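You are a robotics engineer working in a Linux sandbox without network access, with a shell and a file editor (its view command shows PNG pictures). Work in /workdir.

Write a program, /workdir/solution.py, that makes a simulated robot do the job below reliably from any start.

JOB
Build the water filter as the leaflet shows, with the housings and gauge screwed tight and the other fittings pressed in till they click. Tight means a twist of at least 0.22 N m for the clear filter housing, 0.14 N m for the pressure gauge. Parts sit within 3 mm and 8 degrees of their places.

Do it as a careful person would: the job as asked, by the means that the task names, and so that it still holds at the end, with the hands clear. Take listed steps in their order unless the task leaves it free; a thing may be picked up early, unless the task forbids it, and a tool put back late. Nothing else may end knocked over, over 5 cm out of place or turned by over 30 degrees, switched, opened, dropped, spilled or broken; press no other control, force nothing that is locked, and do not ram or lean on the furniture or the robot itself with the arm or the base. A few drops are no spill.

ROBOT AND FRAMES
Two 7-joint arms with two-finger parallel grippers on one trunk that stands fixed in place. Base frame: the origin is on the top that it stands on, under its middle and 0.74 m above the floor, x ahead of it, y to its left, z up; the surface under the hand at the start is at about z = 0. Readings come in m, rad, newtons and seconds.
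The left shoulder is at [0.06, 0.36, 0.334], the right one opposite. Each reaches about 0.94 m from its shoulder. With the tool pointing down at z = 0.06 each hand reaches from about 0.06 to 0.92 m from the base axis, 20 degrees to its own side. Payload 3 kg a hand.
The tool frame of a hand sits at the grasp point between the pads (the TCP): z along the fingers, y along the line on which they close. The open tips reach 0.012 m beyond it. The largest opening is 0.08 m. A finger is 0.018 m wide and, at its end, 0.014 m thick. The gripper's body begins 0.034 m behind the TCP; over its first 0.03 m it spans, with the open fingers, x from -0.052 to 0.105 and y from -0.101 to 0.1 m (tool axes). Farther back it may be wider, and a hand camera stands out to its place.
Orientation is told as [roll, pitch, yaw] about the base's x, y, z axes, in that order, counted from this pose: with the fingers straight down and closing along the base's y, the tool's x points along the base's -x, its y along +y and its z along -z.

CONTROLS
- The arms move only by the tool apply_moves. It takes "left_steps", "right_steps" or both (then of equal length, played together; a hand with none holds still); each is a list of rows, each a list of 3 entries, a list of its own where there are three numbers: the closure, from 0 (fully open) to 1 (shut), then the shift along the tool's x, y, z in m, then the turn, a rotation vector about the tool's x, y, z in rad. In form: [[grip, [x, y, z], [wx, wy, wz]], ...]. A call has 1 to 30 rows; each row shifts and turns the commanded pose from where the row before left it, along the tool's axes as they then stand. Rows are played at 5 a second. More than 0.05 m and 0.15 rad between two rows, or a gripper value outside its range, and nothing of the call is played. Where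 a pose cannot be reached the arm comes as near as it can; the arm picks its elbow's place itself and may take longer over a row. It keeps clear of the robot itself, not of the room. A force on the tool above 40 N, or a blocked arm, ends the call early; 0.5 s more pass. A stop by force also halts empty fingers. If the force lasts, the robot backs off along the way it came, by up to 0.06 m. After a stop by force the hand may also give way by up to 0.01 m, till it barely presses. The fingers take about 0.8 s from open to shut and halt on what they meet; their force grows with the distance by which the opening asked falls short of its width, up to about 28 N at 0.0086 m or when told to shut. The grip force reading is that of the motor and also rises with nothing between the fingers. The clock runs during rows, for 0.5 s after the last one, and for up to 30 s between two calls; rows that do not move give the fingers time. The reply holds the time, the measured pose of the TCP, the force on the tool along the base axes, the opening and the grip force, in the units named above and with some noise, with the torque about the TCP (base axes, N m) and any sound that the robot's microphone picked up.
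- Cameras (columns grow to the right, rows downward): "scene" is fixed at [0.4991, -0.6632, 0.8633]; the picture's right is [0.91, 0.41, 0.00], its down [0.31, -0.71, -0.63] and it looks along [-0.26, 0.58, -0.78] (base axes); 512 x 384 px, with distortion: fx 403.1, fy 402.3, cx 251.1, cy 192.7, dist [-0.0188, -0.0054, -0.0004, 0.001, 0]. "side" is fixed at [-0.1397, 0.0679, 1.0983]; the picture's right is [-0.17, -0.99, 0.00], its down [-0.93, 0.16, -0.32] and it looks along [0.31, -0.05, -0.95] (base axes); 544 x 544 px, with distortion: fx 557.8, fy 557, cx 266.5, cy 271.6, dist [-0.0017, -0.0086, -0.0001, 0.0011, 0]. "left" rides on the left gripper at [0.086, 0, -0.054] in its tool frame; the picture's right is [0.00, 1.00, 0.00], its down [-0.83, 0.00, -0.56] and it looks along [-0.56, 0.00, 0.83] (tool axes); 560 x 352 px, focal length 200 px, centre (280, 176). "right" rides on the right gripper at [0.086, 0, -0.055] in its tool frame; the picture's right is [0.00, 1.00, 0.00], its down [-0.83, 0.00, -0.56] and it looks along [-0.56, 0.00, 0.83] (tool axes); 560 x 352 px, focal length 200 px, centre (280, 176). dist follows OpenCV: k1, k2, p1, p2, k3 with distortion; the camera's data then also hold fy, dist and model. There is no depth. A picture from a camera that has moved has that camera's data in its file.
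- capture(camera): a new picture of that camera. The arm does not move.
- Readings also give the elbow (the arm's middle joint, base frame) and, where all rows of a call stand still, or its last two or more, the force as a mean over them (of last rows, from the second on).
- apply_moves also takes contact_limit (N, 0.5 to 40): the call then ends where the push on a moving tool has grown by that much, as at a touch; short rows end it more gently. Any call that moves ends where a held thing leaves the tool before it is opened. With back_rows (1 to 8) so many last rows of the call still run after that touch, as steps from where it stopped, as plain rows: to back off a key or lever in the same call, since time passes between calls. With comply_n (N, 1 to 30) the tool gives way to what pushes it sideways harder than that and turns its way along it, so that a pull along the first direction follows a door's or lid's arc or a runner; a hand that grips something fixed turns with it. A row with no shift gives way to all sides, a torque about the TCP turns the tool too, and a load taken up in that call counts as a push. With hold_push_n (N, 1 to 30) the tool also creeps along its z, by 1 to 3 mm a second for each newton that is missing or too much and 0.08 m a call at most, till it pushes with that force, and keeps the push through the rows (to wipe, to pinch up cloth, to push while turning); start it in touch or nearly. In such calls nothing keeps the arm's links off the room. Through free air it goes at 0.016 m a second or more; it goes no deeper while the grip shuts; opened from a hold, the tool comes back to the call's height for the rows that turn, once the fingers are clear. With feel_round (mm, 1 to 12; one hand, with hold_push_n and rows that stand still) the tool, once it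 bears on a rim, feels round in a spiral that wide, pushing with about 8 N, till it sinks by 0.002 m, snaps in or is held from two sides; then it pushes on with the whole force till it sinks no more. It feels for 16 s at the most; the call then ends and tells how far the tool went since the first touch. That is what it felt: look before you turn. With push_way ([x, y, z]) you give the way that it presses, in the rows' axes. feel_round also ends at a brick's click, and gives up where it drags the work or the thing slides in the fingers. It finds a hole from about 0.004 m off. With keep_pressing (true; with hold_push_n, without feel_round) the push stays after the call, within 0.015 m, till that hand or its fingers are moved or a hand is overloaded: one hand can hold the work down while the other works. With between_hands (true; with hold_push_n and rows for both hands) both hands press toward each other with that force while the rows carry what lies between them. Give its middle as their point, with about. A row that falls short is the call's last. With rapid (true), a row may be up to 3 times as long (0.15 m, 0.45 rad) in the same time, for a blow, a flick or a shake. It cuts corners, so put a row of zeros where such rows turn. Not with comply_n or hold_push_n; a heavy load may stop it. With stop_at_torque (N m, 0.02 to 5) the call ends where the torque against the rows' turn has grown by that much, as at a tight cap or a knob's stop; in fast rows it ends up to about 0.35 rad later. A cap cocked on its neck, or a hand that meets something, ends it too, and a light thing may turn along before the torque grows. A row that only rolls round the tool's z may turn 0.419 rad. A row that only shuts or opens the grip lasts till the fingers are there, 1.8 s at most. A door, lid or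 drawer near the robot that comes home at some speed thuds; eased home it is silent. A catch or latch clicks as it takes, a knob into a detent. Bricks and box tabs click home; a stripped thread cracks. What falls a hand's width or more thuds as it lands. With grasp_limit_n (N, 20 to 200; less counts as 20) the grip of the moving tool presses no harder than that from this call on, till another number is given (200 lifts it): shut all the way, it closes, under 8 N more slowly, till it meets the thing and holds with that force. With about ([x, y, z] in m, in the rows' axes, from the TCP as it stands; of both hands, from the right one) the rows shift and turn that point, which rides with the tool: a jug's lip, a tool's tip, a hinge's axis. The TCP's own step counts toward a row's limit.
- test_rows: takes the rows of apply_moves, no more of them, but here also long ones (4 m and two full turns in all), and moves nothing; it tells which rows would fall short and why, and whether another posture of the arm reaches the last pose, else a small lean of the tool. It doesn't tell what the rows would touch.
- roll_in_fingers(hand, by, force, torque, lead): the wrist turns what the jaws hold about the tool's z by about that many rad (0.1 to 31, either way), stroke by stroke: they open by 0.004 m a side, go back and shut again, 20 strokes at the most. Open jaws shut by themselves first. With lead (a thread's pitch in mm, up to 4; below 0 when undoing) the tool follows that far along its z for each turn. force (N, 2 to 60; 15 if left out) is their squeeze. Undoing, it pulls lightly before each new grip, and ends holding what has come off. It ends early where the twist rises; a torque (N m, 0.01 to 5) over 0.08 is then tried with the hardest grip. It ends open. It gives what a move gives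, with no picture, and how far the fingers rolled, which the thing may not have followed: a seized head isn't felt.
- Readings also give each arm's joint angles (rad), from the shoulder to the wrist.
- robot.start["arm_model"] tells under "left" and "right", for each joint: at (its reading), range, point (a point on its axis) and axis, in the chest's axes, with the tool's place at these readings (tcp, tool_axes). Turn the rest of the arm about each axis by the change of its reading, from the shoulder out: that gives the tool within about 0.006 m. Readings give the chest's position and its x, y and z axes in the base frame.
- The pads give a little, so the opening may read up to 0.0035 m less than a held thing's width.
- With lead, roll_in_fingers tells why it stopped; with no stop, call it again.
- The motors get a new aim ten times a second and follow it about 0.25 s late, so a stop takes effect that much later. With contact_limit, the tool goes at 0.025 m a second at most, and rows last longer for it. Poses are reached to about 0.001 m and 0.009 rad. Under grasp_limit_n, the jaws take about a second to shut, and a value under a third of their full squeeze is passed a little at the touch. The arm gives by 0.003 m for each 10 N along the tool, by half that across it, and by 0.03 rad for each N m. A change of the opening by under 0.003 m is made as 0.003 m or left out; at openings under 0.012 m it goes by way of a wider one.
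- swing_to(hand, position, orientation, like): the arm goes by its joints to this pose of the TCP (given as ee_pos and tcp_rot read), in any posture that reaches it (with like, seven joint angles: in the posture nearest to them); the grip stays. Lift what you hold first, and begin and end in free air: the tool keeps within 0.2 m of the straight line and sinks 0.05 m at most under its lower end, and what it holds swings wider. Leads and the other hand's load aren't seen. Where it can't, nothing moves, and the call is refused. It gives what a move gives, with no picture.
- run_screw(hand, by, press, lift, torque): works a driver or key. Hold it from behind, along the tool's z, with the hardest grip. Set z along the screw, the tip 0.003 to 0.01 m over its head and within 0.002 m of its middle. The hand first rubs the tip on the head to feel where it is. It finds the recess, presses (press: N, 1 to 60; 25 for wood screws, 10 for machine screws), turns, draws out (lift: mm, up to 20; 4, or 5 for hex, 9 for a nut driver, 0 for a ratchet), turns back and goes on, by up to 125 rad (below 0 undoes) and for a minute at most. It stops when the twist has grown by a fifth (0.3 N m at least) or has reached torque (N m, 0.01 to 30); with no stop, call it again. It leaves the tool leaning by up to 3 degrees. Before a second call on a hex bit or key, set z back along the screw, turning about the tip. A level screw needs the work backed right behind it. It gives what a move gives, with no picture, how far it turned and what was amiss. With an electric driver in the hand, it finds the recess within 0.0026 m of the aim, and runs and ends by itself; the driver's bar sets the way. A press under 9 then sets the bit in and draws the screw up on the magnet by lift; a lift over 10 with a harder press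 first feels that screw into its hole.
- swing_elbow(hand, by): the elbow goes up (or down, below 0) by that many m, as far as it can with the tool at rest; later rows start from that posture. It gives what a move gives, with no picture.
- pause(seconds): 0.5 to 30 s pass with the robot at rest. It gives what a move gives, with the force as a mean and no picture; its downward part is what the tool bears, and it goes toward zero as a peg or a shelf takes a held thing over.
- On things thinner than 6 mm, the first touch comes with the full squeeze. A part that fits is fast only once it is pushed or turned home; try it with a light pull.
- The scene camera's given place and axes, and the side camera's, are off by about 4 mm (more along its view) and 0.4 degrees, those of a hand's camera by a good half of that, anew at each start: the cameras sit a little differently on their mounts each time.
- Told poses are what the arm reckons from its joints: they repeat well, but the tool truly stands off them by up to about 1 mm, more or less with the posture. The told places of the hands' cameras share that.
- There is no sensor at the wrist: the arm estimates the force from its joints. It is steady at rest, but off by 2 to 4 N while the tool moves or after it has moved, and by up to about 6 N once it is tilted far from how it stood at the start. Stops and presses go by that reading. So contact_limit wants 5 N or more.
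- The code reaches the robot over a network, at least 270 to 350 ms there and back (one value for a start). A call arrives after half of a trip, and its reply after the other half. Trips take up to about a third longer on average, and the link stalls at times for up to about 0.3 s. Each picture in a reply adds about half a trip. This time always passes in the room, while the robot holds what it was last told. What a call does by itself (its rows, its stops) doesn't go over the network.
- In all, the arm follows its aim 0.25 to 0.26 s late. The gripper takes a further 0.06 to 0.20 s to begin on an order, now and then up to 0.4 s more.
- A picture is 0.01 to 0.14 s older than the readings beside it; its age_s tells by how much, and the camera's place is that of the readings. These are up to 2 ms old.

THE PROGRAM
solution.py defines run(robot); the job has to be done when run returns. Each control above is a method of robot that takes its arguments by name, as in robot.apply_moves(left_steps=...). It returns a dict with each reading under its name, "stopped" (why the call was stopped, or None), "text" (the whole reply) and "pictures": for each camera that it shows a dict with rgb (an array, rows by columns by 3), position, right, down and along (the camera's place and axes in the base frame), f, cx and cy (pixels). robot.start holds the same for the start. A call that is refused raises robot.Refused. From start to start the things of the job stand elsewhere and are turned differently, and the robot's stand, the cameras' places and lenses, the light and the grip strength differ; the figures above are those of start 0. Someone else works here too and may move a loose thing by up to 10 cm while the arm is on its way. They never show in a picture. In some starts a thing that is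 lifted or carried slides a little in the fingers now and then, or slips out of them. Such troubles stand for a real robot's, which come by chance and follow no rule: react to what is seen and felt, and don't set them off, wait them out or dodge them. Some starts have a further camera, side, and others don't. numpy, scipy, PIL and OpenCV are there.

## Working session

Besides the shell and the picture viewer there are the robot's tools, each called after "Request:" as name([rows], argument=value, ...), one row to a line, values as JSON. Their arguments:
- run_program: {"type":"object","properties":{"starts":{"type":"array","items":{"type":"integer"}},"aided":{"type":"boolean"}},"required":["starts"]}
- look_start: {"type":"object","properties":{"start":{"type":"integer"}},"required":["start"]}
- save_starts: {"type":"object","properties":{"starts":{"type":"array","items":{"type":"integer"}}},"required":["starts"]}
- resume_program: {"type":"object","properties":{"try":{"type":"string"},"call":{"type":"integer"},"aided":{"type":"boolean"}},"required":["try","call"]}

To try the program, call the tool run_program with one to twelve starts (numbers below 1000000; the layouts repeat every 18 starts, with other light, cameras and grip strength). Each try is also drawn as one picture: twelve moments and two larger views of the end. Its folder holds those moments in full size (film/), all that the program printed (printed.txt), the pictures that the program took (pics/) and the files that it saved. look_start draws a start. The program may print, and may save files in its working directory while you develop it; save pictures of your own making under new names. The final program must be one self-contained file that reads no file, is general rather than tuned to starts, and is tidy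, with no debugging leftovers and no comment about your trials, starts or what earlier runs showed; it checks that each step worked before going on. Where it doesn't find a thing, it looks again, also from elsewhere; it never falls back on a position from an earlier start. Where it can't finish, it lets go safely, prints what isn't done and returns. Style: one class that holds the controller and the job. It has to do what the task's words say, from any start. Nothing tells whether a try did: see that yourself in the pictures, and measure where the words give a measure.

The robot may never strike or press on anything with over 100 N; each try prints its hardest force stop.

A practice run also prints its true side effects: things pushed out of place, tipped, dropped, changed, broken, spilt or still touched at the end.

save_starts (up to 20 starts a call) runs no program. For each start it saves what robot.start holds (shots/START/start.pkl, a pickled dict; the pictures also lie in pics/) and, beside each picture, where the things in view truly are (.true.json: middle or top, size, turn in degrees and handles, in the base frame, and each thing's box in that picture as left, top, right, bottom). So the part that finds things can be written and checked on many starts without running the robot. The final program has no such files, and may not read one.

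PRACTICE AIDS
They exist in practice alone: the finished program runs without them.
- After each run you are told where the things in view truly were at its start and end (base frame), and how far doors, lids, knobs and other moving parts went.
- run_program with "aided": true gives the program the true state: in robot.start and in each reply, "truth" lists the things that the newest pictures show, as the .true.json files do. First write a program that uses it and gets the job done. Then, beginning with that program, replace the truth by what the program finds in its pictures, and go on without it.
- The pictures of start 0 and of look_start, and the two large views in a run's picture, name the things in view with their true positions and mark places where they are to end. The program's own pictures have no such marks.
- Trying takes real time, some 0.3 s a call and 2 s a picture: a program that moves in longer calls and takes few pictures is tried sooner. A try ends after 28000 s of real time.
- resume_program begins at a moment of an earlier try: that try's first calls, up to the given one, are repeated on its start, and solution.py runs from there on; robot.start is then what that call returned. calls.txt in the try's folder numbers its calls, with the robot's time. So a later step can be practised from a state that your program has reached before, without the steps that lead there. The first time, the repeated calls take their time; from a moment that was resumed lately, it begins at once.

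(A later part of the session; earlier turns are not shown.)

```bash
cd /workdir; sed -n 1,370p src/60_builder.py
```

```text
# ---------------------------------------------------------------- the job

# Heights on the base, in mm, at which a part enters its place, at which the hand leaves it, and at which it ends.
HEIGHTS = {"ring": (55, 55, 34), **{colour: (56, 37, 37) for colour in COLLARS}, "housing": (129, 45.4, 38),
           "elbow": (47.7, 35.7, 35.7), "gauge": (45.5, 40, 36.3), "stopper": (45.5, 35, 35),
           "knob": (52.5, 40.5, 40.5), "spout": (53.5, 35.5, 35.5)}
LEAFLET_ORDER = ([("ring", place) for place in COLLARS.values()] + list(COLLARS.items())
                 + [("housing", place) for place in COLLARS.values()] + list(PORTS.items()))
PUSH_FITS = ("elbow", "stopper", "knob", "spout")
TIGHT_TWIST = {"housing": 0.22, "gauge": 0.14}
PROOF_TURN = {"housing": 0.04, "gauge": 0.055}
THREAD_RUN = 3 * 2 * math.pi
GREY_BOARD_PARTS = ("housing", "ring", "stopper", "elbow")
SEARCH_ORDER = ("blue board", "grey board", "leaflet", *["housing"] * 3, *["ring"] * 3, "green", "black", "cream",
                "stopper", "knob", "gauge", "elbow", "spout")
# Eye, heading and dip of the left camera for the first look round; the right one mirrors them.
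SURVEY = (((0.30, 0.02, 0.31), -20, 80), ((0.30, 0.12, 0.29), -90, 70), ((0.33, 0.20, 0.33), 0, 85),
          ((0.29, 0.34, 0.33), 0, 80), ((0.42, 0.47, 0.33), 0, 85), ((0.40, 0.52, 0.33), -80, 75))
TABLE = ((0.12, -0.6), (0.66, 0.62))
TABLE_SPOTS = [np.array([x, y, 0.03]) for x in (0.22, 0.46) for y in (-0.5, -0.25, 0, 0.25, 0.5)]
ARM_STIFFNESS = 3000
THINNEST = 0.0008
PECKS = [0.75 * MM * math.sqrt(k + 1) * level(2.4 * k) for k in range(1, 21)]


def closure_for(opening):
    return round(float(np.clip(1 - opening / 0.08, 0, 1)), 3)


class FilterBuilder:
    """Builds the water filter. Whatever goes amiss raises a RuntimeError, and the step is planned anew."""

    def __init__(self, robot):
        self.robot, self.state, self.clicks, self.tries_in_hand = robot, robot.start, 0, 0
        self.dice = np.random.default_rng(0)
        chest = frame(self.state["chest position"], np.transpose(self.state["chest axes"]))
        self.arms = [Record(name=name, side=side, chain=make_chain(self.state["arm_model"][name], chest), failures=[],
                            mount=Record(error=np.eye(4), doubt=8), closure=0.0, stance=None, part=None, jammed=False)
                     for name, side in (("left", 1), ("right", -1))]
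        for arm, other in (self.arms, self.arms[::-1]):
            arm.aim, arm.other, arm.idle_twin = self.tool(arm), other, arm_thing(other.chain, PARKED)
        self.things, self.missing, self.found_last = [make_thing("robot", np.eye(4))], [], None
        self.base, self.walls = None, make_thing("walls", frame((0.63, 0.63, 0)))
        self.steps = [Record(kind=kind, place=place, part=None, run=0.0, stops=0, done=False)
                      for kind, place in LEAFLET_ORDER]

    # ........................................................... readings

    def read(self, arm, name):
        return np.array(self.state[f"{arm.name}_{name}"], float)

    def tool(self, arm):
        return frame(self.read(arm, "ee_pos"), Rotation.from_euler("xyz", self.read(arm, "tcp_rot")).as_matrix() @ DOWN)

    def bearing(self, arm):
        return self.read(arm, "contact_force")[2]

    def note(self, arm, reply, may_stop=False):
        """Takes in the reply to a move and keeps the commanded pose in step. Tells whether the move was stopped."""
        before, self.state = self.tool(arm), reply
        heard = [line for line in reply["text"].splitlines() if line.startswith("heard")]
        self.clicks += any("snap" in line or "click" in line for line in heard)
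        tool, short = self.tool(arm), "out of reach" in reply["text"]
        arm.jammed = short and not arm.jammed
        if reply["stopped"] or short:
            arm.aim = tool
        elif pose_gap(before, tool)[0] > 0.02 and length(self.read(arm, "contact_force")) < 6:
            arm.aim = halfway(arm.aim, tool)
        if arm.part and self.read(arm, "opening") < 0.15 * arm.grip.width:
            part, arm.part = arm.part, None
            part.pose = frame(tool[:3, 3] * (1, 1, 0))
            self.missing.append(part)
            raise RuntimeError(f"the {part.kind} slipped out of the fingers")
        if short or reply["stopped"] and not may_stop:
            raise self.failure(arm, "the arm did not get through")
        return bool(reply["stopped"])

    def failure(self, arm, why):
        """The error to raise where a stance has not worked; later plans avoid that stance."""
        arm.failures += [arm.stance.tool] if arm.stance else []
        return RuntimeError(why)

    # ............................................................. motion

    def play(self, arm, poses, **options):
        """Moves through poses and openings of the fingers, one a row. Tells whether one of the options stopped it."""
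        for first in range(0, len(poses), 30):
            rows = []
            for pose in poses[first:first + 30]:
                if np.ndim(pose) == 0:
                    arm.closure, pose = closure_for(pose), arm.aim
                change = inverse(arm.aim) @ pose
                shift, spin = change[:3, 3].round(4), turn_vector(change).round(3)
                arm.aim = arm.aim @ frame(shift, turn(spin))
                rows.append([arm.closure, shift.tolist(), spin.tolist()])
            reply = self.robot.apply_moves(**{f"{arm.name}_steps": rows}, **options)
            if self.note(arm, reply, may_stop=bool(set(options) - {"rapid"})):
                return True
        return False

    def glide(self, arm, goal, step=0.045, **options):
        return self.play(arm, between(arm.aim, goal, step), **options)

    def lower(self, arm, goal, height, left=np.inf):
        """Comes straight down to the goal from a height, unless it is stopped twice with as much left. Gives that."""
        top = shifted(goal, height * Z)
        clear = shifted(arm.aim, max(0, top[2, 3] - arm.aim[2, 3]) * Z)
        poses = between(arm.aim, clear) + between(clear, top) + between(top, goal, 0.003 if height < 0.04 else 0.004)
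        while self.play(arm, poses, contact_limit=8) and arm.aim[2, 3] - goal[2, 3] < left - 0.001:
            left, poses = arm.aim[2, 3] - goal[2, 3], between(arm.aim, goal, 0.003)
            if left < 0.001:
                break
        return self.tool(arm)[2, 3] - goal[2, 3]

    def relax(self, arm):
        """Takes the push off whatever the hand bears on."""
        if self.bearing(arm) > 7:
            self.glide(arm, shifted(arm.aim, (self.bearing(arm) - 2) / ARM_STIFFNESS * Z))

    def set_fingers(self, arm, opening):
        if closure_for(opening) != arm.closure or self.read(arm, "opening") < opening - 0.003:
            self.play(arm, [opening])
        return float(self.read(arm, "opening"))

    def swing(self, arm, rung):
        """Goes by the joints to a pose and posture, or by rows along the same way."""
        start = self.read(arm, "joint angles")
        if length(start - rung.posture) > 0.2:
            try:
                reply = self.robot.swing_to(hand=arm.name, position=rung.tool[:3, 3].tolist(),
                                            orientation=roll_pitch_yaw(rung.tool[:3, :3] @ DOWN),
                                            like=rung.posture.tolist())
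                arm.aim = rung.tool
                return self.note(arm, reply)
            except self.robot.Refused:
                pass
        tools = [arm.aim, *joint_frames(arm.chain, joint_line(start, rung.posture, 0.08))[1:-1, 7], rung.tool]
        return self.play(arm, [pose for a, b in zip(tools, tools[1:]) for pose in between(a, b)])

    def travel(self, stance, alone=True):
        """Takes a hand over everything to somewhere straight above a stance, with the other arm out of the way."""
        arm = stance.arm
        if alone:
            self.park(arm.other)
        if arm.closure == 1 and not arm.part:
            self.set_fingers(arm, self.read(arm, "opening") + 0.012)
        if arm.jammed:
            away = min((arm.aim[:3, 3] - each.chain.shoulder for each in self.arms), key=length)
            self.glide(arm, shifted(arm.aim, 0.015 * level(azimuth_of(away)) + 0.005 * Z))
        opening = self.read(arm, "opening") if arm.part else stance.opening
        arm.stance, points = stance, [HAND_POINTS, finger_points(opening)]
        if arm.part:
            points.append(local(arm.grip.pose, probes(arm.part.kind).hull))
        start = Record(tool=arm.aim, posture=self.read(arm, "joint angles"))
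        idle = arm_thing(arm.other.chain, self.read(arm.other, "joint angles"))
        way = plan_way(self.scene(), arm.chain, start, stance, np.vstack(points), idle, self.dice)
        if way.cost == np.inf:
            raise self.failure(arm, "there is no free way for the arm")
        if way.rungs[0].tool[2, 3] > arm.aim[2, 3]:
            self.glide(arm, way.rungs[0].tool)
        if not arm.part:
            self.set_fingers(arm, opening)
        for rung in way.rungs[1:]:
            self.swing(arm, rung)

    def park(self, arm):
        if length(self.read(arm, "joint angles") - PARKED) > 0.25:
            tool = joint_frames(arm.chain, PARKED)[0, 7]
            self.travel(Record(arm=arm, tool=tool, posture=PARKED, opening=0.08 * (1 - arm.closure)), alone=False)
            self.sink_to(arm, tool)

    def sink_to(self, arm, tool):
        """Comes down through free air to a pose, if that lies much lower. Tells whether it did."""
        higher = arm.aim[2, 3] > tool[2, 3] + 0.01
        if higher:
            self.glide(arm, tool)
        return higher

    # ............................................................. seeing

    def others(self, *things):
        return [other for other in self.things if all(other is not thing for thing in things)]

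    def scene(self, *without, arms=None, thorough=False):
        things = self.others(*without) + [self.walls]
        return Record(arms=arms or [arm for arm in self.arms if not arm.part], things=things, thorough=thorough,
                      maps=relief(things + [make_thing("berth", np.eye(4))]))

    def snapshot(self, arm):
        picture = self.robot.capture(camera=arm.name)["pictures"][arm.name]
        return picture, arm.mount, self.tool(arm), float(self.read(arm, "opening"))

    def look(self, arm):
        return read_view(*self.snapshot(arm))

    def survey(self, again):
        """Looks over the whole table with both cameras, finds how they sit on the hands, and finds the things."""
        shots = []
        for arm in self.arms:
            self.glide(arm, frame((*arm.aim[:2, 3], 0.37), DOWN))
            self.glide(arm, frame((0.38, 0.05 + 0.35 * arm.side, 0.34), DOWN))
        for arm, (eye, heading, dip) in itertools.product(self.arms, SURVEY):
            eye = np.multiply(eye, (1, arm.side, 1)) + bool(again) * self.dice.uniform(0, 0.02, 3)
            self.glide(arm, lookout(eye, heading * arm.side, dip))
            shots.append(self.snapshot(arm))
        views, mounts = [read_view(*shot) for shot in shots], [arm.mount for arm in self.arms]
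        self.things, self.missing = self.things[:1], []
        base = search("base", views, (0.1, -0.3), (0.6, 0.3), self.things, self.dice)
        if not base or base.score < 0.45:
            raise RuntimeError("the base is not to be seen")
        refine([(view, base) for view in views], (6, 5, 4, 3, 2, 2, 1.5, 1), mounts)
        refine([pad_sighting(view) for view in views], (3, 2, 1.5, 1, 1, 0.7), mounts)
        for mount in mounts:
            mount.doubt = 3
        views.clear()
        views += [read_view(*shot) for shot in shots]
        self.things.append(settle("base", base.pose[None], views, self.things, self.dice))
        left = 0.4 + table_edge(views[3:6], np.array([0.55, 0.4, 0]), Y, 0.35)
        self.walls.pose = frame((0.45 + table_edge(views[3:6], np.array([0.45, left - 0.17, 0]), X, 0.15), left, 0))
        for kind in SEARCH_ORDER:
            self.find_first(kind, views, again)
        self.base = self.things[1]

    def find_first(self, kind, views, again):
        """Finds a thing in the survey's views: a part round its own board first, then anywhere."""
        tray = "grey board" if kind in GREY_BOARD_PARTS else "blue board"
        boards = [thing.pose for thing in self.things if thing.kind == tray and kind not in FURNITURE]
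        areas = [(board[:2, 3] - 0.2, board[:2, 3] + 0.2) for board in boards] + [TABLE]
        hints, best = likely_poses(kind, self.things, self.dice), Record(score=0)
        for tries, area in zip((6, 12), areas):
            found = best.score < 0.8 and search(kind, views, *area, self.things, self.dice, hints, tries)
            best = found if found and found.score > best.score else best
        if best.score > 0.75 - 0.1 * again * (kind in FURNITURE):
            self.things.append(best)
            best.pose = best.pose if kind in FURNITURE else at_rest(kind, best.pose, self.things)
        elif kind in FURNITURE:
            raise RuntimeError(f"the {kind} is not to be seen")
        else:
            self.missing.append(best if best.score else make_thing(kind, boards[0]))

    def lose(self, thing):
        """The error to raise where a thing is not where it was; it is looked for before anything else is done."""
        self.things = self.others(thing)
        self.missing.append(thing)
        if self.step_of(thing):
            self.step_of(thing).part = None
        return RuntimeError(f"the {thing.kind} is not where it was")

    def look_round(self, place, count, dips=(56, 78), distance=0.28):
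        """Views of a place on the table from several sides."""
        stances, views = lookouts(self.scene(), place, dips, distance), []
        for _ in range(count * bool(stances)):
            arm = stances[0].arm
            now = self.read(arm, "joint angles")
            best = min(stances, key=lambda stance: stance.cost + 0.5 * length(stance.posture - now))
            self.travel(best)
            self.sink_to(arm, best.tool)
            views.append(self.look(arm))
            for stance in stances:
                stance.cost += 6 * math.exp(-(2.15 * length(stance.eye - best.eye) / distance) ** 2)
        return views

    def find_holder(self, thing, views, hints):
        """The base or a board at its old pose or near one of the hints, judged with whatever sits on it."""
        was, found = thing.pose, []
        screens = [other for other in self.things if not self.step_of(other)]
        for pose in (settle(thing.kind, np.array(hints), views, screens, self.dice).pose, was):
            self.move_to(thing, pose)
            found.append(refit(thing.kind, pose, views, leeway((0.005, 0.005, 0), 0.03 * Z), self.things, WIDE_SPREADS))
        best = max(found, key=lambda seen: seen.fit)
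        return Record(pose=best.pose, score=best.fit / 0.6)

    def find_part(self, kind, views, place, hints):
        """A part as the views show it round a place, or None. A doubtful find gets a closer look."""
        corner, others = self.walls.pose[:3, 3], self.things + [self.walls]
        area = np.clip([place - 0.2, place + 0.2], corner - TABLE_SIZE, corner)
        found = search(kind, views, *area, others, self.dice, hints + lying_poses(kind, views, *area, others))
        close = 0.55 < found.score < 0.9 and self.look_round(middle_of(found), 3, distance=0.14 + found.shape.reach)
        if close:
            views, area = close, (middle_of(found) - 0.05, middle_of(found) + 0.05)
            found = search(kind, views, *area, others, self.dice, [found.pose])
        return Record(pose=right_way_round(found, views), score=found.score)

    def find_again(self, thing):
        """Looks for a thing round where it was, then farther and farther away."""
        was, views, best = np.append(middle_of(thing)[:2], 0.03), [], Record(score=0)
        for count, place in enumerate([was] + sorted(TABLE_SPOTS, key=lambda spot: length(spot - was))):
            views += self.look_round(place, 2 if count else 3)
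            moves = self.dice.normal(0, (0.07, 0.07, 0.3), (300, 3)) * self.dice.random((300, 1))
            hints = [shifted(turned(thing.pose, turn(spin * Z), was), (x, y, 0)) for x, y, spin in [(0, 0, 0), *moves]]
            if views:
                found = (self.find_holder(thing, views, hints) if thing.kind in FURNITURE
                         else self.find_part(thing.kind, views, place, hints))
                best = found if found.score > best.score else best
            if best.score > 0.72 - 0.012 * count:
                self.missing, self.found_last = [other for other in self.missing if other is not thing], thing
                self.things.append(thing)
                self.move_to(thing, best.pose)
                self.check_neighbours(views[-3:], thing, middle_of(thing))
                return
        raise LookupError(f"the {thing.kind} is nowhere to be seen")

    def check_neighbours(self, views, target, place):
        """Makes sure that the loose parts round a place still are where they were, as far as they can be seen."""
        gone = []
        for thing in self.others(target):
            if thing.kind in HOLDS and not self.step_of(thing) and length((middle_of(thing) - place)[:2]) < 0.2:
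                screens = self.others(thing) + [arm.part for arm in self.arms if arm.part]
                hull = carry(thing.pose, probes(thing.kind).hull)
                clear = [view for view in views if in_sight(view, hull, screens).mean() > 0.7]
                if clear and refit(thing.kind, thing.pose, clear, leeway(0.002, 0.03), screens, (2, 1)).score < 0.4:
                    seen = refit_near(thing.kind, thing.pose, clear, RESTING_PLAY, screens)
                    self.move_to(thing, seen.pose)
                    gone += [self.lose(thing)] if seen.score < 0.7 else []
        if gone:
            raise gone[0]

    # ........................................................ bookkeeping

    def step_of(self, part):
        return next((step for step in self.steps if step.part is part), None)

    def loose_parts(self, *kinds):
        return [thing for thing in self.things if thing.kind in kinds and not self.step_of(thing)]

    def seat(self, step, stage):
        """The pose of a step's part as it enters (0), as the hand leaves it (1) or at its end (2), or in between."""
        height = np.interp(stage, (0, 1, 2), HEIGHTS[step.kind])
        return self.base.pose @ frame(np.array([*step.place, height]) * MM, turn((step.kind == "elbow") * math.pi * Z))

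    def seated_pose(self, step):
        return self.seat(step, 1 + step.run / THREAD_RUN if step.kind in TIGHT_TWIST else 2)

    def move_to(self, thing, pose):
        """Notes a thing's new pose; the parts that sit on the base go with it."""
        thing.pose = pose if thing.kind in FURNITURE else at_rest(thing.kind, pose, self.things)
        for step in self.steps:
            if step.part:
                step.part.pose = self.seated_pose(step)

    def track(self, thing, view):
        """Fits the base, or a board's sockets, to a close view. Gives the motion by which its pose was put right."""
        kind = f"{thing.kind} sockets" if thing.kind in SOCKETS else thing.kind
        screens = self.others(thing) + [arm.part for arm in self.arms if arm.part]
        flat = frame(thing.pose[:3, 3] * (1, 1, 0), thing.pose[:3, :3])
        play = leeway((0.003, 0.003, 0.0005), (0.02 if thing is self.base else 0.003) * Z)
        seen = refit_near(kind, flat, [view], play, screens, WIDE_SPREADS)
        if seen.shown < 135 if thing is self.base else seen.shown < 40 or 0.25 < seen.fit < 0.6:
            return np.eye(4)
        if seen.fit < 0.4:
            raise self.lose(thing)
        change = seen.pose @ inverse(thing.pose)
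        self.move_to(thing, seen.pose)
        return change

    # ........................................................... handling

    def approach(self, part, stance):
        """Brings the open fingers down round a part, as the camera shows it on the way. Gives the tool's goal."""
        arm, offset = stance.arm, inverse(part.pose) @ stance.tool
        self.travel(stance)
        views = [self.look(arm)]
        self.check_neighbours(views, part, middle_of(part))
        top = carry(part.pose, probes(part.kind).hull)[:, 2].max()
        hover = top + 0.012 - carry(stance.tool, FINGER_POINTS)[:, 2].min()
        for closer in (True, False):
            if self.step_of(part):
                self.track(self.base, views[-1])
```

```bash
cd /workdir; sed -n 370,720p src/60_builder.py
```

```text
                self.track(self.base, views[-1])
            seen = refit_near(part.kind, part.pose, views, RESTING_PLAY, self.others(part))
            if seen.score < (0.5 if part is self.found_last or self.step_of(part) else 0.75):
                arm.failures += [stance.tool] * (part is self.found_last)
                raise self.lose(part)
            self.move_to(part, right_way_round(seen, views))
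            tool = part.pose @ offset
            if np.any(np.greater(pose_gap(tool, stance.tool), (0.007, 0.15))):
                raise RuntimeError(f"the {part.kind} has moved a little")
            if not (closer and self.sink_to(arm, shifted(tool, hover * Z))):
                break
            views.append(self.look(arm))
        if self.lower(arm, tool, arm.aim[2, 3] - tool[2, 3] - 0.003) > 0.003:
            self.glide(arm, shifted(tool, hover * Z))
            self.lose(part)
            raise self.failure(arm, f"the fingers met something beside the {part.kind}")
        self.relax(arm)
        return tool

    def close_on(self, part, stance):
        width = self.set_fingers(stance.arm, 0)
        if not max(stance.grip.width - 0.005, THINNEST) < width < stance.grip.width + 0.003:
            self.set_fingers(stance.arm, stance.opening)
            self.lose(part)
            raise self.failure(stance.arm, f"the fingers did not get the {part.kind}")

    def take(self, part, stance):
        arm = stance.arm
        tool = self.approach(part, stance)
        self.close_on(part, stance)
        miss = local(tool, self.read(arm, "ee_pos")) * (1, 0, 1)
        pose, steady = stance.grip.pose @ frame(miss), abs(part.pose[2, 2]) > 0.9999 and part.kind != "ring"
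        down = -(pose if part.kind == "spout" else tool)[2, :3]
        arm.grip = Record(**vars(stance.grip), first=pose, down=down, wobble=0.01 if steady else 0.03)
        arm.part, arm.grip.pose, self.things = part, pose, self.others(part)
        self.glide(arm, shifted(arm.aim, 0.024 * Z), 0.008)

    def line_up(self, stance, holder):
        """Holds the part just over where it goes, as the camera shows both. Gives the part's pose there."""
        arm, part, goal = stance.arm, stance.arm.part, stance.part
        self.travel(stance)
        for closer in (True, False):
            view = self.look(arm)
            part.pose = refit_held(part.kind, arm.grip, view, self.dice).pose
            arm.grip.pose = inverse(part.pose) @ view.tool
            if holder:
                goal = self.track(holder, view) @ goal
            if closer:
                self.check_neighbours([view], part, goal[:3, 3])
            tool = goal @ arm.grip.pose
            if np.any(np.greater(pose_gap(tool, stance.tool), (0.008, 0.1))):
                raise RuntimeError(f"the {part.kind} needs another stance")
            if not (closer and self.sink_to(arm, shifted(tool, (stance.depth + 0.014) * Z))):
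                break
        return goal

    def feel_for_hole(self, arm, tool, force):
        """Lets a short part slide round on the rim till it sinks in. Gives the tool's goal below that place."""
        self.relax(arm)
        self.play(arm, [arm.aim] * 5, hold_push_n=force, feel_round=4, push_way=(-arm.aim[2, :3]).tolist())
        arm.aim = shifted(self.tool(arm), -max(0, self.bearing(arm) - 3) / ARM_STIFFNESS * Z)
        return frame((*arm.aim[:2, 3], tool[2, 3]), tool[:3, :3])

    def peck_for_hole(self, arm, tool, slack):
        """Tries places round about with a long part, lifting it in between. Gives the tool's goal where it sinks in.

        First a look tells whether the part is in already and has only slid down in the fingers.
        """
        view, kind = self.look(arm), arm.part.kind
        held, left = view.tool @ inverse(arm.grip.pose), view.tool[2, 3] - tool[2, 3]
        stuck, sunk = (refit(kind, shifted(held, -drop * Z), [view], leeway(0.001, 0.02), self.things)
                       for drop in (0, left - slack + 0.003))
        if left < 0.035 and sunk.score > stuck.score + 0.08:
            return shifted(tool, (held[2, 3] - sunk.pose[2, 3]) * Z)
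        for aside in PECKS:
            left = self.lower(arm, shifted(tool, aside), left + 0.003, left)
            if left < slack:
                return shifted(tool, aside)
        return tool

    def insert(self, arm, tool, depth, click):
        """Lowers the held part into its place and tells whether that worked; if not, it is drawn out again.

        A part that is to click is pressed home. Where no click is heard, a light pull shows whether it is fast.
        """
        def left():
            return self.tool(arm)[2, 3] - tool[2, 3]

        clicks, slack = self.clicks, 0.0065 if click else min(0.004, 0.55 * depth)
        if self.lower(arm, tool, depth + 0.007) > slack and depth:
            if arm.grip.pose[2, 3] > 0.055:
                tool = self.peck_for_hole(arm, tool, slack)
            if left() > slack:
                tool = self.feel_for_hole(arm, tool, 26 if click else 9)
        if click and self.clicks == clicks and left() < slack:
            self.relax(arm)
            self.glide(arm, shifted(tool, -0.013 * Z), 0.001, contact_limit=27)
        self.relax(arm)
        if self.clicks > clicks if click else -0.005 < left() < slack or not depth:
            return True
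        fast = click and left() < 0.002 and self.glide(arm, shifted(arm.aim, 0.007 * Z), 0.001, contact_limit=9)
        if not fast:
            self.glide(arm, shifted(tool, max(depth + 0.01, left() + 0.005) * Z), 0.006)
        return fast

    def put(self, stance, step):
        """Sets the held part down at a stance; if that is its seat, makes sure how it sits there."""
        arm, part = stance.arm, stance.arm.part
        holders = [thing for thing in self.things if thing.kind in ("base", *SOCKETS)]
        holder = min(holders, key=lambda thing: room_round([thing], stance.part[None, :3, 3], 0.1)[0])
        holder = holder if stance.depth or stance.final else None
        goal, click = self.line_up(stance, holder), stance.final and part.kind in PUSH_FITS
        if not self.insert(arm, goal @ arm.grip.pose, stance.depth, click):
            if holder and holder is not self.base:
                self.lose(holder)
            arm.grip.wobble = min(3.5 * arm.grip.wobble, 0.15)
            raise self.failure(arm, f"the {part.kind} did not go in")
        part.pose = self.seated_pose(step) if stance.final else self.tool(arm) @ inverse(arm.grip.pose)
        if click:
            step.part, step.done = part, True
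        self.let_go(arm, stance.opening)
        if part.kind == "ring" and self.set_fingers(arm, 0) > THINNEST:
            arm.part, self.things = part, self.others(part)
            raise self.failure(arm, "the ring clings to the fingers")
        if stance.final and not click:
            self.check_seat(arm, part, step)

    def set_down_here(self, arm):
        """Lowers the held part till it bears on whatever is below, and lets go."""
        self.lower(arm, shifted(arm.aim, -arm.aim[2, 3] * Z), arm.aim[2, 3])
        self.relax(arm)
        arm.part.pose = self.tool(arm) @ inverse(arm.grip.pose)
        self.let_go(arm, arm.grip.width + 0.016)

    def let_go(self, arm, opening):
        self.things.append(arm.part)
        arm.part, back = None, arm.aim @ frame(-arm.grip.back * Z)
        self.play(arm, [opening, *between(arm.aim, back, 0.014), *between(back, shifted(back, 0.04 * Z), 0.014)])

    def check_seat(self, arm, part, step):
        """Looks how a part sits in its place."""
        view = self.look(arm)
        self.track(self.base, view)
        seat, others = self.seated_pose(step), self.others(part)
        if part.kind == "ring":
            down, hung = refit_ring(seat, [view], others)
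            if abs(down.score - hung.score) < 0.2:
                down, hung = refit_ring(seat, [view] + self.look_round(seat[:3, 3], 1, (50,)), others)
            seen = hung if hung.score > down.score else down
        else:
            seen = refit(part.kind, seat, [view], leeway(0.001, 0.02), others)
        part.pose = seen.pose
        if (seen.match if part.kind == "ring" else seen.fit) < 0.45:
            raise self.lose(part)

    def come_to_poke(self, stance):
        self.travel(stance)
        self.sink_to(stance.arm, shifted(stance.tool, 0.03 * Z))

    def push_ring_down(self, ring, step):
        """Presses the high side of a ring off the top of its collar with the fingertips."""
        outward = -level(azimuth_of(ring.pose[:3, 2] * ring.pose[2, 2]))
        stance = plan_poke(self.scene(ring, thorough=True), self.seat(step, 2)[:3, 3] + 0.025 * (outward + Z), outward)
        if not stance:
            raise RuntimeError("there is no room to press the ring down")
        arm = stance.arm
        self.come_to_poke(stance)
        tool = self.track(self.base, self.look(arm)) @ stance.tool
        self.glide(arm, shifted(tool, 0.003 * Z))
        self.glide(arm, shifted(tool, -0.013 * Z), 0.0015, contact_limit=24)
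        self.glide(arm, shifted(tool, 0.05 * Z), 0.02)
        self.check_seat(arm, ring, step)

    def nudge(self, part, limit):
        """Pushes a part a little with the fingertips to where it is easier to take, if that costs under the limit."""
        push = plan_push(self.scene(part, thorough=True), part, self.dice)
        if push.cost < limit:
            arm, error = push.arm, RuntimeError(f"there is no room to push the {part.kind}")
            self.come_to_poke(push)
            if self.lower(arm, push.tool, 0.03) < 0.002:
                self.glide(arm, shifted(arm.aim, push.shift), 0.004, contact_limit=12)
                part.pose, error = push.result, self.lose(part)
            back = shifted(arm.aim, -0.012 * unit(push.shift))
            self.play(arm, between(arm.aim, back) + between(back, shifted(back, 0.05 * Z), 0.02))
            arm.failures.append(push.tool)
            raise error

    def turned_since(self, arm, posture):
        """The angle by which the hand has turned clockwise since the arm had a posture."""
        tools = joint_frames(arm.chain, joint_line(posture, self.read(arm, "joint angles"), 0.3))[:, 7]
        return -np.sum(wrap(np.diff(np.arctan2(tools[:, 1, 1], tools[:, 0, 1]))))

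    def turn_on(self, step, stroke):
        """Turns a gripped part by one stroke. If it stops on the way, lets go and gives the twist that it stood."""
        arm, axis, start = stroke.arm, step.part.pose[:3, 3], self.read(stroke.arm, "joint angles")
        lead = (HEIGHTS[step.kind][1] - HEIGHTS[step.kind][2]) * MM / THREAD_RUN
        pose, stopped = shifted(self.tool(arm), -0.001 * Z), False
        try:
            free = min(stroke.sweep, THREAD_RUN - 0.5 - step.run)
            if free > 0.1:
                poses = helix(pose, axis, -free, lead * free, stroke.pace)
                stopped, pose = self.play(arm, poses, stop_at_torque=0.8, rapid=stroke.rapid), arm.aim
            rest = stroke.sweep - self.turned_since(arm, start)
            if rest > 0.1:
                stopped = self.play(arm, helix(pose, axis, -rest, lead * rest, 0.06), stop_at_torque=0.5)
        finally:
            step.run += self.turned_since(arm, start)
            self.move_to(step.part, step.part.pose)
        if not stopped:
            return 0
        self.play(arm, [turned(arm.aim, turn(-PROOF_TURN[step.kind] * Z), axis)] * 3)
        twist = self.read(arm, "moment")[2]
        self.set_fingers(arm, stroke.opening)
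        return twist - self.read(arm, "moment")[2]

    def screw(self, step):
        """Turns a housing or the gauge down its thread, stroke by stroke, till the twist shows that it is tight."""
        part = step.part
        for thorough in (False, True):
            stroke = plan_stroke(self.scene(part, thorough=thorough), part.kind, self.seat(step, 2))
            if stroke.cost < 30:
                break
        if stroke.cost == np.inf:
            raise RuntimeError(f"there is no room to turn the {part.kind}")
        arm, stroke.tool = stroke.arm, part.pose @ inverse(self.seat(step, 2)) @ stroke.tool
        stroke.rapid, stroke.pace = (True, 0.3) if stroke.tool[2, 2] < -0.99 else (False, 0.135)
        self.approach(part, stroke)
        start = self.read(arm, "joint angles")
        for _ in range(3 + int((max(THREAD_RUN - step.run, 0) + 3) / stroke.sweep)):
            self.close_on(part, stroke)
            if self.turn_on(step, stroke) > TIGHT_TWIST[part.kind] + 0.15:
                step.stops += 1
                step.done = step.run > 0.95 * THREAD_RUN or step.stops == 3
                break
            sink = arm.aim[2, 3] - (part.pose @ stroke.grip.pose)[2, 3]
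            lifted = shifted(arm.aim, 0.003 * Z)
            back = helix(lifted, part.pose[:3, 3], self.turned_since(arm, start), sink, stroke.pace)
            self.play(arm, [stroke.opening, lifted, *back, *[shifted(back[-1], -0.003 * Z)] * 2, 0], rapid=stroke.rapid)
        if not step.done:
            self.lose(part)
            raise self.failure(arm, f"the {part.kind} does not get tight at the end of its thread")

    # ............................................................ the job

    def plan(self, part, goal, depth, detour, thorough):
        for arm in self.arms:
            if arm.part is part:
                held = {(arm.name, HELD): Record(arm=arm, grip=arm.grip, number=HELD, cost=0)}
                return plan_move(self.scene(arms=[arm], thorough=thorough), part, goal, depth, detour + 3, held)
        return plan_move(self.scene(part, thorough=thorough), part, goal, depth, detour)

    def clearing_move(self, part):
        """The move that puts aside the neighbour which is most in the hand's way at a part, if one is."""
        def ease(*without):
            return hardship(self.scene(part, *without, thorough=True), part)

        near = [thing for thing in self.loose_parts(*HOLDS) if 0 < length(middle_of(thing) - middle_of(part)) < 0.25]
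        worst = min(near, key=ease, default=None)
        return self.plan(worst, None, 0, 0, False) if worst and ease(worst) < ease() - 8 else Record(cost=np.inf)

    def choose_move(self, step, detour):
        """The easiest next move of a fitting part toward a step's seat, or failing that to somewhere else."""
        seat, depth = self.seat(step, 1), (HEIGHTS[step.kind][0] - HEIGHTS[step.kind][1]) * MM
        held = [arm.part for arm in self.arms if arm.part]
        goals = [(seat, False, 12), (seat, True, np.inf)] + [(shifted(seat, 0.005 * Z), True, np.inf)] * (not depth)
        for goal, thorough, enough in goals * (self.tries_in_hand < 6) + [(None, True, np.inf)]:
            best = min((self.plan(part, goal if part.kind == step.kind else None, depth, detour, thorough)
                        for part in held or self.loose_parts(step.kind)), key=lambda move: move.cost)
            if best.cost < enough:
                break
        if not held and (best.cost == np.inf or best.take.cost > 25):
            if best.part is not self.found_last:
                raise self.lose(best.part)
            clearing = self.clearing_move(best.part)
            if clearing.cost < 20:
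                return clearing
            rescue = plan_rescue(self.scene(best.part, thorough=True), best.part, self.dice)
            best = rescue if rescue.cost < best.cost else best
            self.nudge(best.part, best.cost - 5)
        if held and (best.cost == np.inf or self.tries_in_hand > 8):
            self.set_down_here(next(arm for arm in self.arms if arm.part))
            raise self.lose(held[0])
        if best.cost == np.inf:
            raise LookupError(f"there is no way to get the {step.kind} to its place")
        return best

    def advance(self, step, attempt):
        """Does the next thing that a step needs."""
        if not self.base:
            self.survey(attempt)
        while self.missing:
            self.find_again(self.missing[0])
        middle = carry(self.seat(step, 2), SHAPES[step.kind].middle)
        part = min(self.loose_parts(step.kind), key=lambda part: length(middle_of(part) - middle), default=None)
        off = middle_of(part) - middle if part else np.ones(3)
        thread = (HEIGHTS[step.kind][1] - HEIGHTS[step.kind][2]) * MM * (step.kind in TIGHT_TWIST)
        if step.part:
            self.screw(step)
        elif length(off - np.clip(off[2], 0, thread) * Z) < 0.003 and step.kind not in PUSH_FITS:
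            if thread and abs(off[2] - thread * (1 - step.run / THREAD_RUN)) > 0.0025:
                step.run = THREAD_RUN * np.clip(0.85 - off[2] / thread, 0, 0.85)
            step.part, step.done, part.pose = part, not thread, self.seated_pose(step)
        elif length(off[:2]) < 0.007 and step.kind == "ring":
            self.push_ring_down(part, step)
        else:
            self.tries_in_hand = self.tries_in_hand + 1 if any(arm.part for arm in self.arms) else 0
            step.run, move = 0.0, self.choose_move(step, 2 + 2 * attempt)
            if not move.take.arm.part:
                self.take(move.part, move.take)
            self.put(move.put, step)

    def complete(self, step):
        hitch = None
        for attempt in range(30):
            try:
                self.advance(step, attempt)
            except (RuntimeError, self.robot.Refused) as error:
                hitch = error
            if step.done:
                return
        raise LookupError(hitch or f"the {step.kind} does not get to its place")

    def stand_clear(self, arm):
        """Sets down whatever a hand still holds and takes the arm away."""
        for attempt in range(4):
            try:
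                if arm.part:
                    move = self.plan(arm.part, None, 0, 0, True)
                    if move.cost < np.inf and attempt < 2:
                        self.put(move.put, None)
                    else:
                        self.set_down_here(arm)
                return self.park(arm)
            except (RuntimeError, self.robot.Refused) as error:
                print(f"The {arm.name} arm is not clear yet: {error}.")

    def run(self):
        try:
            for step in self.steps:
                self.complete(step)
        except LookupError as reason:
            print(f"Not done: {', '.join(step.kind for step in self.steps if not step.done)} ({reason}).")
        for arm in self.arms:
            self.stand_clear(arm)


def run(robot):
    FilterBuilder(robot).run()
```

```bash
cd /workdir; cat src/36_track.py; cat src/44_ways.py
```

```text
WIDE_SPREADS = (5, 4, 3, 2, 1.5, 1, 1)
RESTING_PLAY = leeway((0.003, 0.003, 0.0003), 0.03)


def refit(kind, pose, views, play, screens=(), spreads=(3, 2.5, 2, 1.5, 1, 1)):
    """The thing as the views show it near a known pose, with a `score` of about 1 if it is there."""
    thing = make_thing(kind, pose, play, screens)
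    refine([(view, thing) for view in views], spreads)
    thing.score = (rate_poses(kind, thing.pose[None], views)[0] + thing.fit) / CLEAR_SCORE.get(kind, 1.75)
    return thing


def refit_near(kind, pose, views, play, screens, spreads=(3, 2.5, 2, 1.5, 1, 1)):
    """As refit, but the thing may also have slid along by a centimetre or so."""
    seen = refit(kind, pose, views, play, screens, spreads)
    if seen.score > 0.9:
        return seen
    slides = np.array([shifted(pose, (x * MM, y * MM, 0)) for x, y in itertools.product(range(-12, 13), repeat=2)])
    slid = refit(kind, slides[rate_poses(kind, slides, views).argmax()], views, play, screens)
    return slid if slid.score > max(seen.score + 0.15, 0.7) else seen


def pinched_wall(tool):
    """Where the fingers hold a ring, for a pose of the tool in its frame."""
    return np.array([0, math.copysign(26.8, tool[1, 3]), 2]) * MM


def refit_held(kind, grip, view, dice):
    """A held part as its hand's camera shows it. It may have turned between the pads or, more likely, slid.

    It slides the way that was down at some time since it was taken. A ring may sag instead. The spout's
    distance from the camera is hard to see, so a change of that needs more evidence.
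    """
    def oddity(poses):
        moves = ((poses @ np.append(local(pose, pivot), 1))[:, :3] - pivot) @ axes
        turns = Rotation.from_matrix(poses[:, :3, :3] @ pose[:3, :3].T).as_rotvec() @ axes * (1, 1, kind not in ROUND)
        aside = moves[:, None] - (moves @ downs[:30].T).clip(0)[..., None] * downs[:30]
        still, slid = (np.log1p((sizes / spreads[:3]) ** 2) @ (depthwise, 1, 1) for sizes in (moves, aside))
        spun = np.log1p((turns / spreads[3:]) ** 2) @ (1, depthwise, 1)
        return 0.03 * (np.minimum(still, 2.3 + slid.min(1)) + spun)

    def fitted(guess):
        play = leeway(1.6 * spreads[:3], spreads[3:], axes)
        play[:3, 3:] = np.cross(play[3:, 3:].T, carry(guess, SHAPES[kind].middle) - pivot).T
        return refit(kind, guess, [view], play, (), (4, 3, 2.5, 2, 1.5, 1))

    pose, across, depthwise = view.tool @ inverse(grip.first), view.tool[:3, 1], 3 if kind == "spout" else 1
    pivot = carry(pose, pinched_wall(grip.first)) if kind == "ring" else view.tool[:3, 3]
    ahead = unit(np.cross(across, Z))
    axes = np.column_stack([ahead, across, np.cross(ahead, across)])
    spreads = np.array([0.0015, 0.0007, 0.0015, min(grip.wobble, 0.015), grip.wobble, 0.03])
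    x, _, z = view.tool[:3, :3] @ grip.down @ axes
    angles = math.atan2(x, -z) * dice.uniform(-1, 2, 400).clip(0, 1)
    downs = np.column_stack([np.sin(angles), 0 * angles, -np.cos(angles)])
    part, fingers = (points @ axes @ downs.T for points in
                     (carry(pose, probes(kind).hull), carry(view.tool, FINGER_POINTS)))
    steps = dice.standard_t(2, (900, 6)) * spreads * (1, 0, 1, 0, 1, kind not in ROUND) * (dice.random((900, 6)) < 0.7)
    steps[:, 2] = steps[:, 2].clip(None, 0.008)
    if kind == "ring":
        steps[500:, 3:] = dice.uniform(-1, 1, (400, 3)) * (0.9, 0.25, 0.15)
    else:
        steps[500:, :3] += downs * dice.uniform(0.004, np.clip(fingers.max(0) - part.min(0), 0.005, 0.035))[:, None]
    guesses = np.array([shifted(turned(pose, turn(axes @ step[3:]), pivot), axes @ step[:3]) for step in steps])
    merits = rate_poses(kind, guesses, [view]) - oddity(guesses)
    picks = [*np.argsort(-merits[:500])[[0, 3, 10]], *500 + np.argsort(-merits[500:])[[0, 5]]]
    return max(map(fitted, [pose, view.tool @ inverse(grip.pose), *guesses[picks]]),
               key=lambda thing: thing.score - oddity(thing.pose[None])[0])


def refit_ring(seat, views, screens):
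    """A ring round its collar as the views show it, once as down on its seat and once as hung up on one side.

    Its `match` tells how well it accounts for all the orange round the collar.
    """
    def fitted(pose, play):
        ring, expected = refit("ring", pose, views, play, screens), []
        line = carry(ring.pose, circle(26.8, 2, 120))
        for view, points in zip(views, zones):
            gaps = project(view, points)[:, None] - project(view, line[in_sight(view, line, screens)])
            gaps *= local(camera_pose(view), pose[:3, 3])[2] / view.focal / 0.002
            expected += list(np.exp(-np.sum(gaps ** 2, 2)).max(1, initial=0))
        ring.match = orange @ expected / math.sqrt((np.dot(expected, expected) + 1) * (orange @ orange + 5))
        ring.score = ring.match + ring.fit
        return ring

    zone = carry(seat, np.vstack([circle(r, z, 60) for r in range(23, 32, 2) for z in range(1, 22, 4)]))
    zones, middle = [zone[in_sight(view, zone)] for view in views], carry(seat, SHAPES["ring"].middle)
    orange = (TONE_TABLE["orange"] + TONE_TABLE["red"])[np.concatenate(list(map(tones_at, views, zones)))]
    askew = [shifted(turned(seat, turn(0.28 * spin[:, 0]), middle), 0.0085 * Z) for spin in spins(12)]
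    return (fitted(seat, leeway((0.001, 0.001, 0.0004), 0.01)),
            max((fitted(pose, leeway(0.001, 0.05)) for pose in askew), key=lambda ring: ring.score))


def plan_stroke(scene, kind, pose):
    """The stance from which an upright round part is best turned clockwise, with the `sweep` of one stroke."""
    own, poses, best = relief([make_thing(kind, pose)], 2), alike_poses(kind, pose), Record(cost=np.inf)
    for grip in (Record(**{**vars(grip), "gaps": (5,)}) for grip in grips_of(kind) if grip.cost == 0):
        tools = poses @ grip.pose
        room, openings = hand_costs(scene.maps, own, tools, grip)
        for arm in scene.arms * bool(room.min() + 3 < best.cost):
            worst, first = reach_costs(arm.chain, tools, 0.05, scene.things, arm.idle_twin, scene.thorough)
            worst, postures = worst + room + failure_costs(arm, tools), first
            for count in range(1, 23):
                postures = follow(arm.chain, postures, np.roll(tools, count, 0))
                here = np.roll(room, count) + arm_costs(arm.chain, postures, scene.things, arm.idle_twin)
                worst = np.maximum(worst, here)
                postures[worst > best.cost] = np.nan
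                k = worst.argmin()
                if worst[k] + 70 / count < best.cost:
                    best = Record(arm=arm, grip=grip, tool=tools[k], posture=first[k], opening=openings[k],
                                  sweep=count * 15 * DEG, cost=worst[k] + 70 / count)
    return best


def plan_poke(scene, place, outward):
    """The easiest stance at which the shut fingertips come down on a place; a leaning edge points outward."""
    tools = []
    for spin, lean in itertools.product(range(0, 360, 20), np.radians(range(-45, 46, 15))):
        if not lean or abs(spin % 180 - 90) < 45:
            axes = turn((azimuth_of(outward) + spin * DEG) * Z) @ turn(lean * Y) @ DOWN
            tools.append(frame(place - axes @ (-0.009 * np.sign(lean), 0, 0.012), axes))
    costs = hand_costs(scene.maps, scene.maps, np.array(tools), SHUT)[0]
    stances = [Record(tool=tool, cost=cost, opening=0) for tool, cost in zip(tools, costs) if cost < np.inf]
    return min(reached(scene, stances, 0.05), key=lambda stance: stance.cost + 2 * length(stance.arm.aim[:3, 3] - place),
               default=None)


def pushes(scene, part, way, distance, dice, count=3000):
    """Stances from which the shut fingertips can push a part one way, with their `shift` and its `result`."""
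    middle, hull = middle_of(part), carry(part.pose, probes(part.kind).hull)
    rooms = [room_round(scene.things, hull + 0.004 * Z + far * way).min() for far in np.linspace(0, distance, 9)]
    distance *= (np.argmin(np.append(rooms, -1) > min(rooms[0], 0.002) - 0.0005) - 1) / 8
    low, high, maps = hull[:, 2].min(), hull[:, 2].max(), relief(scene.things + [part])
    tools = frames(middle + dice.normal(0, 0.002, (count, 3)), any_axes(count, dice))
    tips = tools[:, :3, :3] @ FINGER_POINTS.T
    tools[:, 2, 3] = low + min(0.6 * (high - low), 0.018) + dice.uniform(-0.003, 0.003, count) - tips[:, 2].min(1)
    fronts = np.where(tips[:, 2] + tools[:, 2, 3:] < high, way @ tips, 0).max(1)
    gaps, moves = dice.uniform(0.003, 0.012, count), distance * dice.uniform(0.4, 1.6, count).clip(0, 1)
    tools[:, :3, 3] += np.outer(((hull - middle) @ way).min() - fronts - gaps, way)
    shifts = np.outer(gaps + moves, way)
    costs = hand_costs(maps, maps, tools, SHUT)[0] + hand_costs(scene.maps, scene.maps, frames(shifts) @ tools, SHUT)[0]
    costs += 200 * (distance - moves) + 3 * np.abs(np.prod(way @ tools[:, :3, :2], 1))
    return [Record(tool=tools[k], cost=costs[k], opening=0, shift=shifts[k], result=shifted(part.pose, moves[k] * way))
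            for k in np.argsort(costs)[:150] if costs[k] < np.inf and moves[k] > 0.01]


def plan_push(scene, part, dice):
    """The push that best leaves a part where it is easy to take."""
    best, heading = Record(cost=np.inf), azimuth_of(part.pose[:3, 2])
    for angle, distance in itertools.product(range(0, 360, 30), (0.036, 0.072)):
        stances = pushes(scene, part, level(heading + angle * DEG), distance, dice)
        push = min(reached(scene, stances, 0.05), key=lambda push: push.cost, default=None)
        if push:
            push.cost = 0.2 * push.cost + 20 * distance + hardship(scene, make_thing(part.kind, push.result))
            best = min(best, push, key=lambda push: push.cost)
    return best


def lookout(eye, heading, dip):
    """The tool pose at which the hand's camera looks from a point along a heading, dipped by so many degrees."""
    axes = turn(heading * DEG * Z) @ turn((dip - 56) * DEG * Y) @ DOWN
    return frame(eye - axes @ CAMERA_PLACE, axes)


def lookouts(scene, place, dips, distance):
    """Stances of the best placed arm from which its camera sees a place on the table."""
    eyes = [(distance * (math.sin(dip * DEG) * Z - math.cos(dip * DEG) * level(heading * DEG)
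                         + aside * level((heading + 90) * DEG)) + (*place[:2], 0.03), heading, dip)
            for heading, dip, aside in itertools.product(range(0, 360, 30), dips, (-0.36, 0, 0.36))]
    tools, choices = np.array([lookout(*eye) for eye in eyes]), []
    room = crowding(scene.maps, tools, np.vstack([HAND_POINTS, finger_points(0.08)]), [(10, np.inf)], lambda _: 0.02)
    hidden = [2 * np.any(room_round(scene.things, np.linspace(place, eye, 30)[2:]) < 0) for eye, _, _ in eyes]
    for arm in scene.arms:
        costs, postures = reach_costs(arm.chain, tools, 0, scene.things, arm.idle_twin)
        costs += room + hidden + failure_costs(arm, tools)
        choices.append([Record(arm=arm, tool=tools[k], posture=postures[k], cost=costs[k], opening=0.08, eye=eyes[k][0])
                        for k in np.flatnonzero(np.isfinite(costs))])
    return max(choices, key=lambda stances: sum(math.exp(-stance.cost) for stance in stances))


# ------------------------------------------------------------------- ways

PARKED = np.array([-0.25, -0.6, 0, 2.35, 0, 1.25, 0])
# What it costs that a way is tight at one of its ends; in between it may not be.
TIGHT = 40
WAY_MARGINS = ((0, np.inf), (3, TIGHT), (6, 6), (10, 3))


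def ladder(chain, tool, posture, points, things, idle):
    """Rungs from a pose straight up, as far as the arm gets, each with the cost of leaving or arriving there."""
    rungs, lowest = [], carry(tool, points)[:, 2].min()
    least_room = min(-0.015, arm_room(chain, posture, things, idle)[0])
    for height in 0.03 * np.arange(12):
        if height:
            posture = follow(chain, posture, shifted(tool, height * Z), 4)[0]
            if np.isnan(posture[0]) or arm_room(chain, posture, things, idle)[0] < least_room:
                break
        cost = 10 * height + 60 * max(0, 0.135 - lowest - height)
        rungs.append(Record(tool=shifted(tool, height * Z), posture=posture, cost=cost))
    return rungs


def joint_line(start, end, step):
    return np.linspace(start, end, 2 + int(length(end - start) / step))


def plan_way(scene, chain, start, goal, points, idle, dice):
    """The way between two stances for a hand made of the points: up, by the joints to above the goal, and down."""
    def swing_cost(start, end, leaving=False):
        postures = joint_line(start, end, 0.04)
        tools = joint_frames(chain, postures)[:, 7]
        room = arm_room(chain, postures, scene.things, idle)
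        if room.min() < min(-0.02, room[0] - 0.002 if leaving else 0):
            return np.inf
        costs = crowding(scene.maps, tools, points, WAY_MARGINS, lambda cells: 1.5 * CELL * cells)
        costs[:3] = costs[:3].clip(0, 2 * TIGHT if leaving else np.inf)
        costs[3:-3][costs[3:-3] > TIGHT] = np.inf
        return costs.max() + 2 * math.exp(-room.min() / 0.02) + length(end - start)

    ups, downs = (ladder(chain, end.tool, end.posture, points, scene.things, idle) for end in (start, goal))
    best = Record(cost=np.inf)
    for up, down in sorted(itertools.product(ups, downs), key=lambda pair: pair[0].cost + pair[1].cost):
        if up.cost + down.cost + length(up.posture - down.posture) + 0.5 < best.cost:
            way = Record(rungs=[up, down], cost=up.cost + down.cost + swing_cost(up.posture, down.posture, True))
            best = min(best, way, key=lambda way: way.cost)
    middle = (start.posture + goal.posture) / 2
    vias = [np.array([heading, lean, 0, 1.9 - 0.75 * lean, 0, 1.25, middle[6]])
            for heading, lean in itertools.product((-0.8, -0.25, 0.25, 0.8), (-0.6, -0.1))]
    vias += list(dice.normal(middle, 0.45, (80, 7)).clip(chain.low, chain.high - 0.1))
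    for count, posture in enumerate(vias if best.cost > 9 + length(start.posture - goal.posture) else ()):
        if (count < 8 or best.cost > TIGHT) and swing_cost(posture, posture) < TIGHT:
            via = Record(posture=posture, tool=joint_frames(chain, posture)[0, 7])
            out = [up.cost + swing_cost(up.posture, posture, True) for up in ups]
            back = [down.cost + swing_cost(down.posture, posture) for down in downs]
            way = Record(rungs=[ups[np.argmin(out)], via, downs[np.argmin(back)]], cost=min(out) + min(back) + 1)
            best = min(best, way, key=lambda way: way.cost)
    return best
```

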